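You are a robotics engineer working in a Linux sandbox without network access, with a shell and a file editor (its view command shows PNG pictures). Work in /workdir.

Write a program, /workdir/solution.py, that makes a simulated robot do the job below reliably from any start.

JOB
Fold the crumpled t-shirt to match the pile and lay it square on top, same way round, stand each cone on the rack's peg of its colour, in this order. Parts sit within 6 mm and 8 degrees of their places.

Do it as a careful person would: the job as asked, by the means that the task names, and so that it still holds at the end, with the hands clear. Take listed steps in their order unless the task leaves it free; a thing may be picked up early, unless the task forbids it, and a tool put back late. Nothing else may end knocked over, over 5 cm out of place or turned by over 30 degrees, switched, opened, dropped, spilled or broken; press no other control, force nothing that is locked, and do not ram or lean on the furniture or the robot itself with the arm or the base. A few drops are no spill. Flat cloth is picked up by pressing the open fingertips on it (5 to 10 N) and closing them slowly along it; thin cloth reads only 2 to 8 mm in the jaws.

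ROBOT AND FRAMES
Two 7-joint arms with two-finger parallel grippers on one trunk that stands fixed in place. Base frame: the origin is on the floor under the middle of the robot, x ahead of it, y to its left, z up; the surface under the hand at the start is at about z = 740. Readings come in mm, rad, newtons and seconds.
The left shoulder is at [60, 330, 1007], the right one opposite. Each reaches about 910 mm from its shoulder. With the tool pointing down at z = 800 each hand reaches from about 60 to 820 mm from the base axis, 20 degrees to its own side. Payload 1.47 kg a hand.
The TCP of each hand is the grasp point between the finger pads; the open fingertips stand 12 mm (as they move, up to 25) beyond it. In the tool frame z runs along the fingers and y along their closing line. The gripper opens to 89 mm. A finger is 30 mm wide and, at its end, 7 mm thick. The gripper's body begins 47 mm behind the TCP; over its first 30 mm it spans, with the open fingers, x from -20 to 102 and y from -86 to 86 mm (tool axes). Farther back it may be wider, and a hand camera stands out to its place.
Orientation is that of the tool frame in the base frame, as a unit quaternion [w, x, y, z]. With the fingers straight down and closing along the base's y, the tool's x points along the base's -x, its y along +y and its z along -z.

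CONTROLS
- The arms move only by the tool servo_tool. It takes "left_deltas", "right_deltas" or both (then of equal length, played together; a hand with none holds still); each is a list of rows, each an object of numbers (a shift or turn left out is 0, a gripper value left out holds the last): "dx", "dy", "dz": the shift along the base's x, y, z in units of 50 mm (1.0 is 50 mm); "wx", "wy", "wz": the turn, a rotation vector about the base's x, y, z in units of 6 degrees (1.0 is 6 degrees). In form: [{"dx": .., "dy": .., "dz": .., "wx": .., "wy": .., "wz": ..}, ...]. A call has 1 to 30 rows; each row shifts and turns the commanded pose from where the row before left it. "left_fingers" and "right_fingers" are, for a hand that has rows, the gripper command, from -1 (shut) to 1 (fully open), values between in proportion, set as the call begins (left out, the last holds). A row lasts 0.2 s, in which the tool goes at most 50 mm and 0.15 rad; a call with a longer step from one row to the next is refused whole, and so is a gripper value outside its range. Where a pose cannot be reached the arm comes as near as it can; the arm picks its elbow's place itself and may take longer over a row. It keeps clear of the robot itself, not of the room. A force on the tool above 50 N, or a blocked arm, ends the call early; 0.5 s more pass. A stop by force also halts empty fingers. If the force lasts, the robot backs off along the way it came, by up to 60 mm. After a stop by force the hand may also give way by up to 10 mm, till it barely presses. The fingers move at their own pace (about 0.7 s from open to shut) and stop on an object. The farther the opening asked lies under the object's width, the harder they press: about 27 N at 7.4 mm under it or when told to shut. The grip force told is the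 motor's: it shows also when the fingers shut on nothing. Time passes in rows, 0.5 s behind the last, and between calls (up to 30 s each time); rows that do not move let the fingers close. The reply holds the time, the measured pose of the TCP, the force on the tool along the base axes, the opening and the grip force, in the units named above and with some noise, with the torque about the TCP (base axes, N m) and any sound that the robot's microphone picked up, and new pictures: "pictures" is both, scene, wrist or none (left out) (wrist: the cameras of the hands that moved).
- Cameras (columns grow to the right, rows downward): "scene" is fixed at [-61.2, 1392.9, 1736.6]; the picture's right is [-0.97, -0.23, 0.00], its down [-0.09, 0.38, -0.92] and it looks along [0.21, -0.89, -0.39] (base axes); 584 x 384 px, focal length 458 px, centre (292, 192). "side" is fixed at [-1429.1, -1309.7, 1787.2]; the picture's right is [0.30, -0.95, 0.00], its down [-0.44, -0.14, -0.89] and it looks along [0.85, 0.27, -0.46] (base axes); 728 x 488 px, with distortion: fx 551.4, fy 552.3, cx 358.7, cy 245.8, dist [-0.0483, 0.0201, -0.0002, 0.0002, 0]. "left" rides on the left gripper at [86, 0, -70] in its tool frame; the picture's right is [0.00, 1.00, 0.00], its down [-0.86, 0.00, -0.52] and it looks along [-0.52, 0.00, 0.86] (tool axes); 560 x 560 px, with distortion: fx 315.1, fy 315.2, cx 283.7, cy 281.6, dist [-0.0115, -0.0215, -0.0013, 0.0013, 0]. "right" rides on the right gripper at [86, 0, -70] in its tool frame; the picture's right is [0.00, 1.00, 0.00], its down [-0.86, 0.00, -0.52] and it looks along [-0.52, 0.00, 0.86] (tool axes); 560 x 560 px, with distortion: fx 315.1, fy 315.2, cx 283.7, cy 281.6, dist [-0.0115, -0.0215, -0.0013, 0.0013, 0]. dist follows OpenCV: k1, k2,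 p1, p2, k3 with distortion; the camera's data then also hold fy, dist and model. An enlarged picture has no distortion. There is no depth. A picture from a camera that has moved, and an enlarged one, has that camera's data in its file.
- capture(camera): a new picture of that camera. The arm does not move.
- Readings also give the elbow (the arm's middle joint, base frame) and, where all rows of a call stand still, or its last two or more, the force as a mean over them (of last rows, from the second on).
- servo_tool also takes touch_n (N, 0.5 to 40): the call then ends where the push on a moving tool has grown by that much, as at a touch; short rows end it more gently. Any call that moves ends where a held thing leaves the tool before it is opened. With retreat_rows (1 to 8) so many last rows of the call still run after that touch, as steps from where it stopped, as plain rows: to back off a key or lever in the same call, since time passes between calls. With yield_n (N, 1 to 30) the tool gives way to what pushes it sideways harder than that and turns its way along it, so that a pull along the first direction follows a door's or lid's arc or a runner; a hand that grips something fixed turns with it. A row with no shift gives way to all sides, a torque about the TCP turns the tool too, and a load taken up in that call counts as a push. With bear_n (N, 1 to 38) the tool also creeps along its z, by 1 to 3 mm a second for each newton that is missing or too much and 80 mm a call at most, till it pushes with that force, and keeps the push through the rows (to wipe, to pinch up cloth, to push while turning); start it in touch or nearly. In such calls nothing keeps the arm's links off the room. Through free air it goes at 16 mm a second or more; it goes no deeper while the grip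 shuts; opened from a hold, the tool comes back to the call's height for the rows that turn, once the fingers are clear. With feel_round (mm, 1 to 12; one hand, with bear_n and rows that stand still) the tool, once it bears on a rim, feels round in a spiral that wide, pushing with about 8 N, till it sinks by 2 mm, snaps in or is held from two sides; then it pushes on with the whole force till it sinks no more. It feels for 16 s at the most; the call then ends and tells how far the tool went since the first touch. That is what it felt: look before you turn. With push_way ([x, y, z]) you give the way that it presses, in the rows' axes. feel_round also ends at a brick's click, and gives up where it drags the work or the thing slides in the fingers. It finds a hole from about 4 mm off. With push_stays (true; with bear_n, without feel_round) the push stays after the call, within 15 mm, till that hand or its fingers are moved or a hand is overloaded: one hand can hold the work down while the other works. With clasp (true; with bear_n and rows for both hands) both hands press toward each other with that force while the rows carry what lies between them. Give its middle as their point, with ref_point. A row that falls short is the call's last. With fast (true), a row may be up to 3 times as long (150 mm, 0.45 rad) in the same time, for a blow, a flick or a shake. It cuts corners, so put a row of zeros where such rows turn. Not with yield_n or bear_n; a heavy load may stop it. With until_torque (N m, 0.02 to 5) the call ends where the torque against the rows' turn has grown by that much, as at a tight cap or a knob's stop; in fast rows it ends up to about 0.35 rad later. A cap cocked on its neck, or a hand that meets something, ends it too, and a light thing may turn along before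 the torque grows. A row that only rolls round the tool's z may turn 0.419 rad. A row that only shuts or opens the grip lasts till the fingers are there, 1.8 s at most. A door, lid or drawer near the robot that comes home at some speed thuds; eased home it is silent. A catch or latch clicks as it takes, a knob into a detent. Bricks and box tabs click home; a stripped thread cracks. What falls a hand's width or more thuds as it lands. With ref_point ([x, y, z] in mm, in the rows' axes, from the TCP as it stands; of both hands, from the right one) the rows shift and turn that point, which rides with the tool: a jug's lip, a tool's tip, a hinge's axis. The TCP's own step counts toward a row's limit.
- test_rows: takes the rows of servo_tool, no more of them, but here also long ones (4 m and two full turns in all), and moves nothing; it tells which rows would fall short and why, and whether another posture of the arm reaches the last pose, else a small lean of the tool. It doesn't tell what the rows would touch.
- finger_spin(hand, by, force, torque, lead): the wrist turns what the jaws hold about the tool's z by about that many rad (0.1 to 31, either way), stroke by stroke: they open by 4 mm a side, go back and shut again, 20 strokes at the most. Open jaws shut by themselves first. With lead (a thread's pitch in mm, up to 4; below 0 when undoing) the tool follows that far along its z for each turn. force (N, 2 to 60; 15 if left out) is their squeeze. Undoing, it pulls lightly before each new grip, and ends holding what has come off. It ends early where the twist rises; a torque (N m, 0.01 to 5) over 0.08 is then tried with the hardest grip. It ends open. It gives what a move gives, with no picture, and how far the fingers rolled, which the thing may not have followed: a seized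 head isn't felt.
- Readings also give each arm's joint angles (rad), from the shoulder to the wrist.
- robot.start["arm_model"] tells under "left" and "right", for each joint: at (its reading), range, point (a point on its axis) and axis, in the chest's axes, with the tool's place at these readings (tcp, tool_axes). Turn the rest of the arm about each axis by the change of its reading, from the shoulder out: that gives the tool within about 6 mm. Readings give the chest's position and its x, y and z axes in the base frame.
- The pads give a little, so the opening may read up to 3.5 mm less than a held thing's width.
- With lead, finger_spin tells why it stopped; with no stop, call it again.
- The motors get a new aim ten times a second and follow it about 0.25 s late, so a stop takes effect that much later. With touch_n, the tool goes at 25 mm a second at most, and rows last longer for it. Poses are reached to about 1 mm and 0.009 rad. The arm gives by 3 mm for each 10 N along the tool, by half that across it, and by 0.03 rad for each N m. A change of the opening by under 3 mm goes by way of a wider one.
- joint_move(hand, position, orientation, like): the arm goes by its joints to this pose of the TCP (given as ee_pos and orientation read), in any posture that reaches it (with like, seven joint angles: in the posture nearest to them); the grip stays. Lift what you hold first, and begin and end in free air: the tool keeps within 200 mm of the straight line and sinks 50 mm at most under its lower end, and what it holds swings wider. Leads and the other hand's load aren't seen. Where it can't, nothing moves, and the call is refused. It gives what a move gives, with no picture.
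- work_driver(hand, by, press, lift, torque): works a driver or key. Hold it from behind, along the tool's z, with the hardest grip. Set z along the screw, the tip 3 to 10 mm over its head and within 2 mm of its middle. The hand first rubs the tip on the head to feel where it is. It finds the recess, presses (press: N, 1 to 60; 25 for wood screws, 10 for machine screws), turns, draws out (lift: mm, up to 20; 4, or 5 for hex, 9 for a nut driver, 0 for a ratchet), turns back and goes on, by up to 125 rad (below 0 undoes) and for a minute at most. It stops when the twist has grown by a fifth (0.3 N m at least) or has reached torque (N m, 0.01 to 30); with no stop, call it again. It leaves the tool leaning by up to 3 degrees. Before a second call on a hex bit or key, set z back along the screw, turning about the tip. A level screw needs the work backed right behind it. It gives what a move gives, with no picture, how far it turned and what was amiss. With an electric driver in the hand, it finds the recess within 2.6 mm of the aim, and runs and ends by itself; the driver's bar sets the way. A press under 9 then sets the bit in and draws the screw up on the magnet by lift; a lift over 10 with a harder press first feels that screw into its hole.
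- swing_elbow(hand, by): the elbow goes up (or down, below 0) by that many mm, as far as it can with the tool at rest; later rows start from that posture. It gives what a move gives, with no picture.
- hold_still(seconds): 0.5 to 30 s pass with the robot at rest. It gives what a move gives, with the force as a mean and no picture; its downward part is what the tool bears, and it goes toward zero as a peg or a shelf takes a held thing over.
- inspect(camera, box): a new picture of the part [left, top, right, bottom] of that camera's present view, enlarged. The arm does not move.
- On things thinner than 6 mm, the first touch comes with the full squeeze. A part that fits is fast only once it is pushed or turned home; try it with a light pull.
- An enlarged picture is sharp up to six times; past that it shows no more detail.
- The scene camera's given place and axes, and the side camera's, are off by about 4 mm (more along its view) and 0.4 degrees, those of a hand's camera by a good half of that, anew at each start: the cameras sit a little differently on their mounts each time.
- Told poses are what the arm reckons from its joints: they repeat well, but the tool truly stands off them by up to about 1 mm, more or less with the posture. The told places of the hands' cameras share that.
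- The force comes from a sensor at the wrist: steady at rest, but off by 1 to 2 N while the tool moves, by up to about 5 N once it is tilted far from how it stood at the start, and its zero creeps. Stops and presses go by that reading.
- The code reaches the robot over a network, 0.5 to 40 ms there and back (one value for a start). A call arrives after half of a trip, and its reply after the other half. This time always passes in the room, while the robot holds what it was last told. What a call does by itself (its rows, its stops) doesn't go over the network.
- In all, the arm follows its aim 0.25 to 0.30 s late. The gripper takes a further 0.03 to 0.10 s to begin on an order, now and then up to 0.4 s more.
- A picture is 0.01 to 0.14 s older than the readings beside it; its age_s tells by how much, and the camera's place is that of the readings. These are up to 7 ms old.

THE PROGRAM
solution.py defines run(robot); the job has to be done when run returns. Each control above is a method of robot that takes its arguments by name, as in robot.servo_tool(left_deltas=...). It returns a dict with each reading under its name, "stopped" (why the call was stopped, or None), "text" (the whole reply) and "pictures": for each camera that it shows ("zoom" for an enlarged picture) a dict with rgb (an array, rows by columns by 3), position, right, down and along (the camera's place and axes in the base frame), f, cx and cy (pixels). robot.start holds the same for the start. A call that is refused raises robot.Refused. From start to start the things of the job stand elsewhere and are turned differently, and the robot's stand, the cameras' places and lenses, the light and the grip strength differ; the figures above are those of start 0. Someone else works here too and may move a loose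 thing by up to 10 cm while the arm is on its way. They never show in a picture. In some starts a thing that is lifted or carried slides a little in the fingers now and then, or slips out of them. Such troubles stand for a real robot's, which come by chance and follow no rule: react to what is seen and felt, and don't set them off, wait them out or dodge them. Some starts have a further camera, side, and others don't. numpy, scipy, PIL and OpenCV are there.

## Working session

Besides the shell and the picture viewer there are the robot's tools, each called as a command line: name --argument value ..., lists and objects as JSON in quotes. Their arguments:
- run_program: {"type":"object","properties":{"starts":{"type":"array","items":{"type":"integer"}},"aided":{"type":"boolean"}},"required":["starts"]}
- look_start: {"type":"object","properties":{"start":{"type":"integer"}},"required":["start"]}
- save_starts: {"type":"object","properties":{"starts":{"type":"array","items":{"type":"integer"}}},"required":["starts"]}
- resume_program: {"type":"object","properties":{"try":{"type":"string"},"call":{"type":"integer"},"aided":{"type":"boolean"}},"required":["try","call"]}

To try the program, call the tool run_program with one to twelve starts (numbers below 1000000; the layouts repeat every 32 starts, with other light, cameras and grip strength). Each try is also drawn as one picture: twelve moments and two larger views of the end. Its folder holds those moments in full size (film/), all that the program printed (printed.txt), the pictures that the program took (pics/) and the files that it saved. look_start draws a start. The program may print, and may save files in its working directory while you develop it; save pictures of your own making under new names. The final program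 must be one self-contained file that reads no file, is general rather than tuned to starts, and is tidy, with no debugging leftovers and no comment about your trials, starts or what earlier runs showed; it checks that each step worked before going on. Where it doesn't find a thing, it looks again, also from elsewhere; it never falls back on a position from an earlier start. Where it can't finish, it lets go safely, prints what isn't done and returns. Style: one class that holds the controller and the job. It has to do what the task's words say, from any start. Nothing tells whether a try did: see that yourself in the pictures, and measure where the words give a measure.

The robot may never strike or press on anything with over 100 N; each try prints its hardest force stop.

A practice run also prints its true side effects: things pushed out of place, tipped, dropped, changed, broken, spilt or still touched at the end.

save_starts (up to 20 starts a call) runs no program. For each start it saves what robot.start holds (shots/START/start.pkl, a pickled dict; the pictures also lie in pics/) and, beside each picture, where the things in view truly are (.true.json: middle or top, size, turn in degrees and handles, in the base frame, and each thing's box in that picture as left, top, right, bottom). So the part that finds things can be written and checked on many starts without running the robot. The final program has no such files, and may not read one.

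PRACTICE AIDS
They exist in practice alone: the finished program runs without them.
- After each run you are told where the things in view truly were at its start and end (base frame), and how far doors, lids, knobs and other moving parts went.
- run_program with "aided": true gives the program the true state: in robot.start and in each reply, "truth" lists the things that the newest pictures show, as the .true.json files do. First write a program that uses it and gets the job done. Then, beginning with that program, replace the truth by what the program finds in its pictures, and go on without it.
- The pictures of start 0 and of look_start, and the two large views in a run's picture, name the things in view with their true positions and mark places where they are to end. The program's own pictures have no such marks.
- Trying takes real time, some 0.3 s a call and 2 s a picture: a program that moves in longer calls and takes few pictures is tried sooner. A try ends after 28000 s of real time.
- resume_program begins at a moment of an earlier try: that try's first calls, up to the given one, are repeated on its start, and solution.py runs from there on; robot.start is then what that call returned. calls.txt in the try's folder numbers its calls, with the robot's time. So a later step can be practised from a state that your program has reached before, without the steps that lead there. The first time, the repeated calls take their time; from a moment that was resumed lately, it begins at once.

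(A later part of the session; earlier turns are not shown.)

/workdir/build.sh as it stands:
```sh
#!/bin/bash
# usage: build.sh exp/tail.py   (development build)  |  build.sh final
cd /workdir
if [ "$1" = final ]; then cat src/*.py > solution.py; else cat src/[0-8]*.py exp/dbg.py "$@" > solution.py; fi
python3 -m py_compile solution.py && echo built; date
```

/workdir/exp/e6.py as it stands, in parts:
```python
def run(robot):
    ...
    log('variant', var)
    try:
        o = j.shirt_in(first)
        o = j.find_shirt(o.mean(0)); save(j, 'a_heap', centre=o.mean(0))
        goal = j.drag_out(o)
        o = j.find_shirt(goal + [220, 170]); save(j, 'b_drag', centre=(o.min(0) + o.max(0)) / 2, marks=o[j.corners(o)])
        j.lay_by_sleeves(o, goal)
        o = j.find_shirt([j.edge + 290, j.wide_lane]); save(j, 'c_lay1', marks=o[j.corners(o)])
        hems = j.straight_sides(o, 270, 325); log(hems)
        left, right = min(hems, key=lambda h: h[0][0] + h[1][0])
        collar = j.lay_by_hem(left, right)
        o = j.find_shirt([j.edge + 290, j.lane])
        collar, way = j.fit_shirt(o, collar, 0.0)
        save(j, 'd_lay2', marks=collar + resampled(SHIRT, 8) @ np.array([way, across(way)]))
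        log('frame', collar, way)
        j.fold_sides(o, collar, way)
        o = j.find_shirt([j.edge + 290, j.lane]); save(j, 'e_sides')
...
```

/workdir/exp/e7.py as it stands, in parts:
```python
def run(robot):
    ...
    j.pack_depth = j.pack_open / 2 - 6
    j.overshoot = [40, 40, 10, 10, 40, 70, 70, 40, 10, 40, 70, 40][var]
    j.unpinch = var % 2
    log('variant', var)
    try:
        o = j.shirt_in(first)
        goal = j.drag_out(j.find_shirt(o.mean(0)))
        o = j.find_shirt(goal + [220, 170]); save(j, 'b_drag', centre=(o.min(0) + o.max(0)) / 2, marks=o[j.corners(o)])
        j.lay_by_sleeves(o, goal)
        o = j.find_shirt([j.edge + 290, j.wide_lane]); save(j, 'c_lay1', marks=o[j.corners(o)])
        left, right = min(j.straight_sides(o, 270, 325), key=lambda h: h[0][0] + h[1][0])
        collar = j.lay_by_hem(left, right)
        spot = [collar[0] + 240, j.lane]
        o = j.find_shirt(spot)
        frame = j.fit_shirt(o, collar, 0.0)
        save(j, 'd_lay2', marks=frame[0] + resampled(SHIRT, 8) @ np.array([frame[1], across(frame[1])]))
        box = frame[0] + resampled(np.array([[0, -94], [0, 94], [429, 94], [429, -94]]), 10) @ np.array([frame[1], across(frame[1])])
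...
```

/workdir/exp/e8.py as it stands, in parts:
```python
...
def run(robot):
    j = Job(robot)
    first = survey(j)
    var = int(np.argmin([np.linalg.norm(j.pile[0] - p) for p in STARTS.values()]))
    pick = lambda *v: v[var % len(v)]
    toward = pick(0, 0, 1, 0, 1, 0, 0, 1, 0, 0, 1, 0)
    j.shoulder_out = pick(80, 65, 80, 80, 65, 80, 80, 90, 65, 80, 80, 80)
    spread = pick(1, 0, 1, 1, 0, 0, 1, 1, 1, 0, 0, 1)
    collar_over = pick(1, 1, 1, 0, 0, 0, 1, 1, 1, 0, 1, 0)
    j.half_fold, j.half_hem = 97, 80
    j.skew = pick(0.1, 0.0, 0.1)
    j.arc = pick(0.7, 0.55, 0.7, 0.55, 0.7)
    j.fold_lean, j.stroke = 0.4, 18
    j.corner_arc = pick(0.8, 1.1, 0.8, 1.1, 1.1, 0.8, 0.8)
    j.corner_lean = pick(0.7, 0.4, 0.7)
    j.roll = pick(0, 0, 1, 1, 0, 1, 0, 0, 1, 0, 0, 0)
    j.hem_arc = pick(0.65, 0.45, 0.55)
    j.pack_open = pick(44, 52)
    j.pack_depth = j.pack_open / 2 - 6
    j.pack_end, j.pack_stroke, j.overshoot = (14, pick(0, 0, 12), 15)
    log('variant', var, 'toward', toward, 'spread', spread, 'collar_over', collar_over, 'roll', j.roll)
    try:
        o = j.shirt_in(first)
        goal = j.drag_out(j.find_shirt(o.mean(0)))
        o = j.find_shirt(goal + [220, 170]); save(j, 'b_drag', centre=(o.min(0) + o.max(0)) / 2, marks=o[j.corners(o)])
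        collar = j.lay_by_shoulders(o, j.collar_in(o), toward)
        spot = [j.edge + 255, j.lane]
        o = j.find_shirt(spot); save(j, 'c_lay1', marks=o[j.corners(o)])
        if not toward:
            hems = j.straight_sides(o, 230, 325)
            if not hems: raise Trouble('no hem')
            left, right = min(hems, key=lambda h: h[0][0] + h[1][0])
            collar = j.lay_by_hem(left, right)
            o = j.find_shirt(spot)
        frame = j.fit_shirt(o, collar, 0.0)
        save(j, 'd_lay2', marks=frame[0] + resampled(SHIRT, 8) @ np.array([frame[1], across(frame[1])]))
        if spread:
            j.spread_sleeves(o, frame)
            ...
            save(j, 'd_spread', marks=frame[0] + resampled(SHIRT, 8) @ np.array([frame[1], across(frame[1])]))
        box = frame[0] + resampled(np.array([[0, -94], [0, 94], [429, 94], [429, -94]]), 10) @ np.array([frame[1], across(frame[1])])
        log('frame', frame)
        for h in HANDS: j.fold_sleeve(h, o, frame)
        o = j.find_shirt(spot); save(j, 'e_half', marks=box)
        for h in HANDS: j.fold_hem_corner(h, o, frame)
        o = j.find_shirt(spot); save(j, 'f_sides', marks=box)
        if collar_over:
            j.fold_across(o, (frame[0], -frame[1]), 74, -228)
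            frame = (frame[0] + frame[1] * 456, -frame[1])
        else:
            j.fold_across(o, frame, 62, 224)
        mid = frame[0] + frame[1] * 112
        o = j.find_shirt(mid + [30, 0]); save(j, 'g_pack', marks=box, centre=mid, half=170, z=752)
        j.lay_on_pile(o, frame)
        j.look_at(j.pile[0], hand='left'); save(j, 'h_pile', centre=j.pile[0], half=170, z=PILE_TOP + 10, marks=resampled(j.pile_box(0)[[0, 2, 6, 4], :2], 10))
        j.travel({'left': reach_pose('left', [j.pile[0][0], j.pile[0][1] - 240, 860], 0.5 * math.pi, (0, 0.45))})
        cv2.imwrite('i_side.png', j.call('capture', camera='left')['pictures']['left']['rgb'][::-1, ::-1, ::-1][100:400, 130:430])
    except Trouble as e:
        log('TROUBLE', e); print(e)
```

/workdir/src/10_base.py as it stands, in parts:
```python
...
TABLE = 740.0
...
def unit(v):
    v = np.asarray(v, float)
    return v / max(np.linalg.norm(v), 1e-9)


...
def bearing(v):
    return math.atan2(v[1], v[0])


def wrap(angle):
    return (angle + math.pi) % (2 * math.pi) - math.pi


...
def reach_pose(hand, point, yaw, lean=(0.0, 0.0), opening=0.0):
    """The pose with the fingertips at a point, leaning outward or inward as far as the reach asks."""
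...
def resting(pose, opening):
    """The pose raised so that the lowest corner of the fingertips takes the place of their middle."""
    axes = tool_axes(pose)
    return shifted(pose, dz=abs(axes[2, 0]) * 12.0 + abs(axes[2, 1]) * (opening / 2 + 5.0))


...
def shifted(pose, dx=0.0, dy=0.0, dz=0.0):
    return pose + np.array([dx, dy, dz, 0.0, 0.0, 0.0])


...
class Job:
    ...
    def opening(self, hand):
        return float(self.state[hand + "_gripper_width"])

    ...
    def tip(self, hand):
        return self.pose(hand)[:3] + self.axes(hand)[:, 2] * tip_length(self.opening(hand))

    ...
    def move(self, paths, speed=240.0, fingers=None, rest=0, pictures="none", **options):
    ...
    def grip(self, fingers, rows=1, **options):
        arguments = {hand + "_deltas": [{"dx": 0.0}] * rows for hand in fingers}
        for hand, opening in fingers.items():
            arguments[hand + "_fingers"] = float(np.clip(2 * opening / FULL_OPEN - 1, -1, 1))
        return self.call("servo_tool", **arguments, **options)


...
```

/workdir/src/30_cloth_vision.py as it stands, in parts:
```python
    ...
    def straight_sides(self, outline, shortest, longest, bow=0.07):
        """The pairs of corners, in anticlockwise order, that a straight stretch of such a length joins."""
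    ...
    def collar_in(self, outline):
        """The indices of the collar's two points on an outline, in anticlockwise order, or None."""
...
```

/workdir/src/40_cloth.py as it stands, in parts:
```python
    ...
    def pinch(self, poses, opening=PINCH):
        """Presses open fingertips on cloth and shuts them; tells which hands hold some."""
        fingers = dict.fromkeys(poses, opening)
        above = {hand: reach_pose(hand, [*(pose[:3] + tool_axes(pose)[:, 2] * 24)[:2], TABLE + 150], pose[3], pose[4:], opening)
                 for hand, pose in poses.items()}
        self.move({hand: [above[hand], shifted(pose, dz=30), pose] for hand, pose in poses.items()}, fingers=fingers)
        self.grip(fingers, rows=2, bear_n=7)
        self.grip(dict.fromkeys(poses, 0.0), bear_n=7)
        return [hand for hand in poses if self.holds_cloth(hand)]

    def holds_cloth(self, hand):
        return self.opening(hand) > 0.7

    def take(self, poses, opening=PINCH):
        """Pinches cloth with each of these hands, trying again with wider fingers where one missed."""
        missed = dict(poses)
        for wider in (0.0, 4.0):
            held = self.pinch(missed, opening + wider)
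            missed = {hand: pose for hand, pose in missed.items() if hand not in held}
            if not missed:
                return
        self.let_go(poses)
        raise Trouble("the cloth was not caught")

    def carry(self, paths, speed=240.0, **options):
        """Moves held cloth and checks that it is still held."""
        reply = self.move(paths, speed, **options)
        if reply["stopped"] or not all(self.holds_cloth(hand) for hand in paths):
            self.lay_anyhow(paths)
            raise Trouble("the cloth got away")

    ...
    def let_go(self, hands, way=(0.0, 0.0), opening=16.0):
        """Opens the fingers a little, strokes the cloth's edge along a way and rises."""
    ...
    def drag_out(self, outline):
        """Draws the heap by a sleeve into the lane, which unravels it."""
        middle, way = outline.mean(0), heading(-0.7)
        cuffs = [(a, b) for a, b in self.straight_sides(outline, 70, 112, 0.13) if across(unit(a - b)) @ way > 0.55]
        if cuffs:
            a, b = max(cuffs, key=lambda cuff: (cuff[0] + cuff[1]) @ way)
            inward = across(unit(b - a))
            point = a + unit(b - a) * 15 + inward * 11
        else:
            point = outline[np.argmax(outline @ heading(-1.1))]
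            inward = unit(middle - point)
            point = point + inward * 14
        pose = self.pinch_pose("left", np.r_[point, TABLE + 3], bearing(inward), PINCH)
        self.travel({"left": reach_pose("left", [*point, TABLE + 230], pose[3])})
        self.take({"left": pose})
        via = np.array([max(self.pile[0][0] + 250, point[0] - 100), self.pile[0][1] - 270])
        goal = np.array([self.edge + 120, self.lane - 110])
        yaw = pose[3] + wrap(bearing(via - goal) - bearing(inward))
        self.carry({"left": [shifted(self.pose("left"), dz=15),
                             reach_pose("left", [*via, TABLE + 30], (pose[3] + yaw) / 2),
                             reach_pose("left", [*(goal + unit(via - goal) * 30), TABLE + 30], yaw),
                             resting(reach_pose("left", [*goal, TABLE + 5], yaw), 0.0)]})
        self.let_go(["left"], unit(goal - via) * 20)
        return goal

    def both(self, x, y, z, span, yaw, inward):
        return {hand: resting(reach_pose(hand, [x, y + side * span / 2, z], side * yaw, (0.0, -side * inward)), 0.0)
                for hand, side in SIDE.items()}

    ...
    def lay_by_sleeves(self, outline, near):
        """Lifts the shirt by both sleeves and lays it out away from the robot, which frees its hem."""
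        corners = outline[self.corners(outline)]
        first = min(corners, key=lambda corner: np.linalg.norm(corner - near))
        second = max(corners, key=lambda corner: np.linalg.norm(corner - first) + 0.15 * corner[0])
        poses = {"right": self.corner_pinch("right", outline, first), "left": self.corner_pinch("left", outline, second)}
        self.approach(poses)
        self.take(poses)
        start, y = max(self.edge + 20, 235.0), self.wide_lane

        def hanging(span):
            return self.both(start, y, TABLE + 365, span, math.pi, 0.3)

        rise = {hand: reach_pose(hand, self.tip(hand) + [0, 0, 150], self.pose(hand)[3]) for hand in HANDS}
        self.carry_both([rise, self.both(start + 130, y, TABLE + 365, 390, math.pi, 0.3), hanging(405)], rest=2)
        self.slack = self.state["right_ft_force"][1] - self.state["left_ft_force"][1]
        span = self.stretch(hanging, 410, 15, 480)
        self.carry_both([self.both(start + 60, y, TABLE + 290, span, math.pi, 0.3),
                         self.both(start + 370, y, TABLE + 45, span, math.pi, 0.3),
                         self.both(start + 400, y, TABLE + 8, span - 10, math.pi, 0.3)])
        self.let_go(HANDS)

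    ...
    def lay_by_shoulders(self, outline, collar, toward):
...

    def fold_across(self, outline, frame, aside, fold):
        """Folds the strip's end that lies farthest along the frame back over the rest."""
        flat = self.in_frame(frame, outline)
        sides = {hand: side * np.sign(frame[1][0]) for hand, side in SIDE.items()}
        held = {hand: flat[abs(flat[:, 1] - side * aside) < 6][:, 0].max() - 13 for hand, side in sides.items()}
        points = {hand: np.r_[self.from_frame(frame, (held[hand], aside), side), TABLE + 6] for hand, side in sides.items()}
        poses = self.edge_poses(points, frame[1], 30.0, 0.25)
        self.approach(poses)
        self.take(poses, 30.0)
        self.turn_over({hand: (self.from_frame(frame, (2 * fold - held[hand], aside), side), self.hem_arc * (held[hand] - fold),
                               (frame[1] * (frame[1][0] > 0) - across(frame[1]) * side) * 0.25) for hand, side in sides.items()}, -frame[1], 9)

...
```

View /workdir/dev/v.jpg

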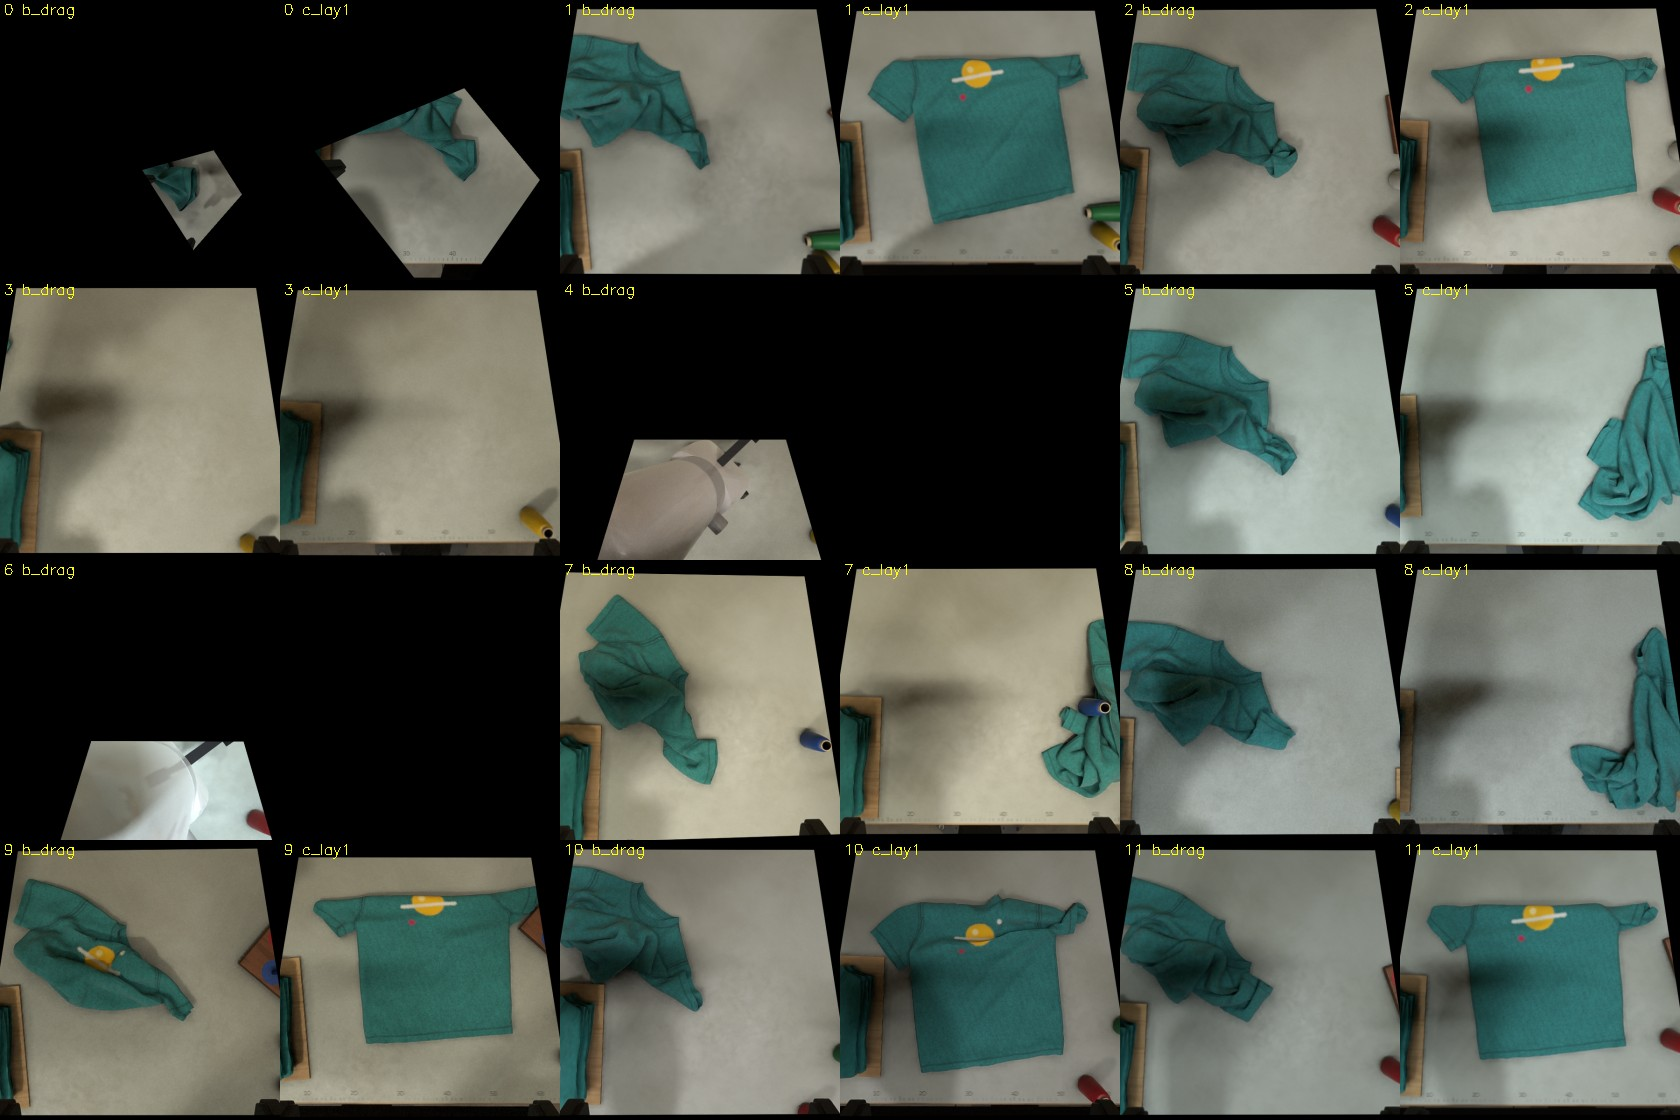

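```bash
cd /workdir; ls -l --time-style=full-iso runs/012_start{5,24,13}/{solution.py,log.txt} | cut -c30-
sed -n '/def pinch(/,/def holds/p' runs/010_start5/solution.py; grep -h -c . runs/010_*/log.txt; grep -hE "servo n1 " runs/010_*/log.txt | grep -oE "w[0-9.]+ F\[[^]]*\]" | awk -F'[w ]' '$2<12{printf "%s/%s ", $2, $5}'
```

```text
7 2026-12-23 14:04:54.806764032 +0000 runs/012_start13/log.txt
5 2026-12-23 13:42:33.288416696 +0000 runs/012_start13/solution.py
1 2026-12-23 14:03:39.662760439 +0000 runs/012_start24/log.txt
5 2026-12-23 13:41:41.018557228 +0000 runs/012_start24/solution.py
0 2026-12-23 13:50:16.342722035 +0000 runs/012_start5/log.txt
5 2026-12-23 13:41:40.025506228 +0000 runs/012_start5/solution.py
    def pinch(self, poses, opening=PINCH):
        """Presses open fingertips on cloth and shuts them; tells which hands hold some."""
        fingers = dict.fromkeys(poses, opening)
        above = {hand: reach_pose(hand, [*(pose[:3] + tool_axes(pose)[:, 2] * 24)[:2], TABLE + 150], pose[3], pose[4:], opening)
                 for hand, pose in poses.items()}
        self.move({hand: [above[hand], shifted(pose, dz=30), pose] for hand, pose in poses.items()}, fingers=fingers)
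        self.grip(fingers, rows=2, bear_n=7)
        self.grip(dict.fromkeys(poses, 0.0))
        return [hand for hand in poses if self.holds_cloth(hand)]

    def holds_cloth(self, hand):
112
81
79
78
79
80
6.0/6.0] 2.0/6.8] 2.0/6.0] 2.0/4.5] 2.7/6.8] 7.7/6.1] 2.4/6.6] 0.0/5.3] 0.0/6.1] 1.5/7.9] 0.0/4.5] 0.0/5.2] 2.7/6.1] 4.4/4.4] 4.1/5.2] 5.3/6.4] 2.4/5.3] 1.9/4.1] 2.4/5.0] 2.9/6.6] 2.9/6.1] 4.8/5.6] 0.0/7.6] 0.0/7.0] 0.0/8.4] 6.0/5.4] 2.4/4.4] 6.0/7.7] 2.4/7.1] 2.4/5.7] 3.6/6.1] 3.2/8.5] 0.0/2.4] 0.0/7.0] 0.0/8.8] 2.8/4.0] 2.0/4.9] 2.0/5.5] 2.8/5.3] 6.0/5.0] 6.4/6.5] 4.8/5.5] 0.0/5.8] 0.0/6.7] 0.0/1.8] 2.4/5.5] 2.8/4.2] 3.2/5.6] 2.4/5.4] 3.2/5.7] 5.2/6.1] 2.0/7.3] 0.0/3.4] 0.0/5.8] 0.0/6.3] 4.0/5.3] 2.1/4.2] 2.1/4.6] 2.1/6.8] 3.1/6.2] 5.2/5.3] 2.7/7.2] 0.0/4.3] 0.0/7.1] 0.0/8.1] 
```

```bash
cd /workdir; python3 - <<'E'
s=open('src/40_cloth.py').read()
s=s.replace('''        self.grip(dict.fromkeys(poses, 0.0), bear_n=7)
        return [hand for hand in poses if self.holds_cloth(hand)]
''','''        self.grip(dict.fromkeys(poses, 0.0))
        self.move({hand: shifted(self.pose(hand), dz=14) for hand in poses}, rest=2)
        return [hand for hand in poses if self.opening(hand) > 1.3]
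''')
s=s.replace('''        self.move({hand: [above[hand], shifted(pose, dz=30), pose] for hand, pose in poses.items()}, fingers=fingers)
''','''        self.move({hand: [above[hand], shifted(pose, dz=30), pose][-1 if self.tip(hand)[2] < TABLE + 60 else 0:]
                   for hand, pose in poses.items()}, fingers=fingers)
''')
s=s.replace('''        for wider in (0.0, 4.0):
            held = self.pinch(missed, opening + wider)
            missed = {hand: pose for hand, pose in missed.items() if hand not in held}
            if not missed:
                return
''','''        for wider in (0.0, 4.0, 8.0):
            held = self.pinch(missed, opening + wider)
            missed = {hand: pose for hand, pose in missed.items() if hand not in held}
            if not missed:
                return
            self.grip(dict.fromkeys(missed, opening + wider + 4))
''')
a=s.index('        yaw = pose[3] + wrap(bearing(via - goal) - bearing(inward))'); b=s.index('        self.let_go(["left"], unit(goal - via) * 20)')
s=s[:a]+'''        yaw = pose[3] + wrap(bearing(via - goal) - bearing(inward)) - self.twist
        self.carry({"left": [reach_pose("left", [*via, TABLE + self.drag_lift], (pose[3] + yaw) / 2),
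                             reach_pose("left", [*(goal + unit(via - goal) * 0.7 * self.drag_lift), TABLE + self.drag_lift], yaw),
                             resting(reach_pose("left", [*goal, TABLE + 5], yaw), 0.0)]})
'''+s[b:]
s=s.replace('''            return self.both(start, y, TABLE + 365, span, math.pi, 0.3)''','''            return self.both(start, y - self.sweep, TABLE + 365, span, math.pi, 0.3)''')
s=s.replace('''self.both(start + 60, y, TABLE + 290, span''','''self.both(start + 60, y - self.sweep, TABLE + 290, span''')
s=s.replace('''[:, 0].max() - 13 for hand''','''[:, 0].max() - depth for hand''').replace('def fold_across(self, outline, frame, aside, fold):','def fold_across(self, outline, frame, aside, fold, depth):')
open('src/40_cloth.py','w').write(s)
e=open('exp/e8.py').read()
e=e.replace('''    toward = pick(0, 0, 1, 0, 1, 0, 0, 1, 0, 0, 1, 0)
    j.shoulder_out = pick(80, 65, 80, 80, 65, 80, 80, 90, 65, 80, 80, 80)
''','''    toward = 0
    j.drag_lift, j.twist, j.sweep = pick(200, 160, 200), pick(1.3, 1.3, 1.3, 0.7), pick(50, 0)
''')
e=e.replace("collar_over = pick(1, 1, 1, 0, 0, 0, 1, 1, 1, 0, 1, 0)","collar_over = pick(1, 1, 1, 0, 0, 0, 1, 1, 1, 0, 1, 1)")
e=e.replace("collar = j.lay_by_shoulders(o, j.collar_in(o), toward)","j.lay_by_sleeves(o, goal)")
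e=e.replace("hems = j.straight_sides(o, 230, 325)","hems = j.straight_sides(o, 270, 325)")
e=e.replace("74, -228)","74, -228, pick(19, 16))").replace("62, 224)","62, 224, 13)")
open('exp/e9.py','w').write(e)
E
./build.sh exp/common.py exp/e9.py; python3 dev/mock.py runs/011_start11 003 006 018 035 054 054 075 098 111 125 127 | head -5; tail -3 /tmp/mock/log.txt | cut -c1-100
```

```text
built
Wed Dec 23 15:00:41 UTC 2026
== h_pile {'centre': [663.0, 536.0, 772.0], 'lies_open': 0.2, 'top_z': 851.0}
#124 se6 t180 | L 347,217,882 y90 l0,26 w89.0 F0,0,0 J0.0,0.0,0.0  ['']
#125 ca0 t180  ['']
```

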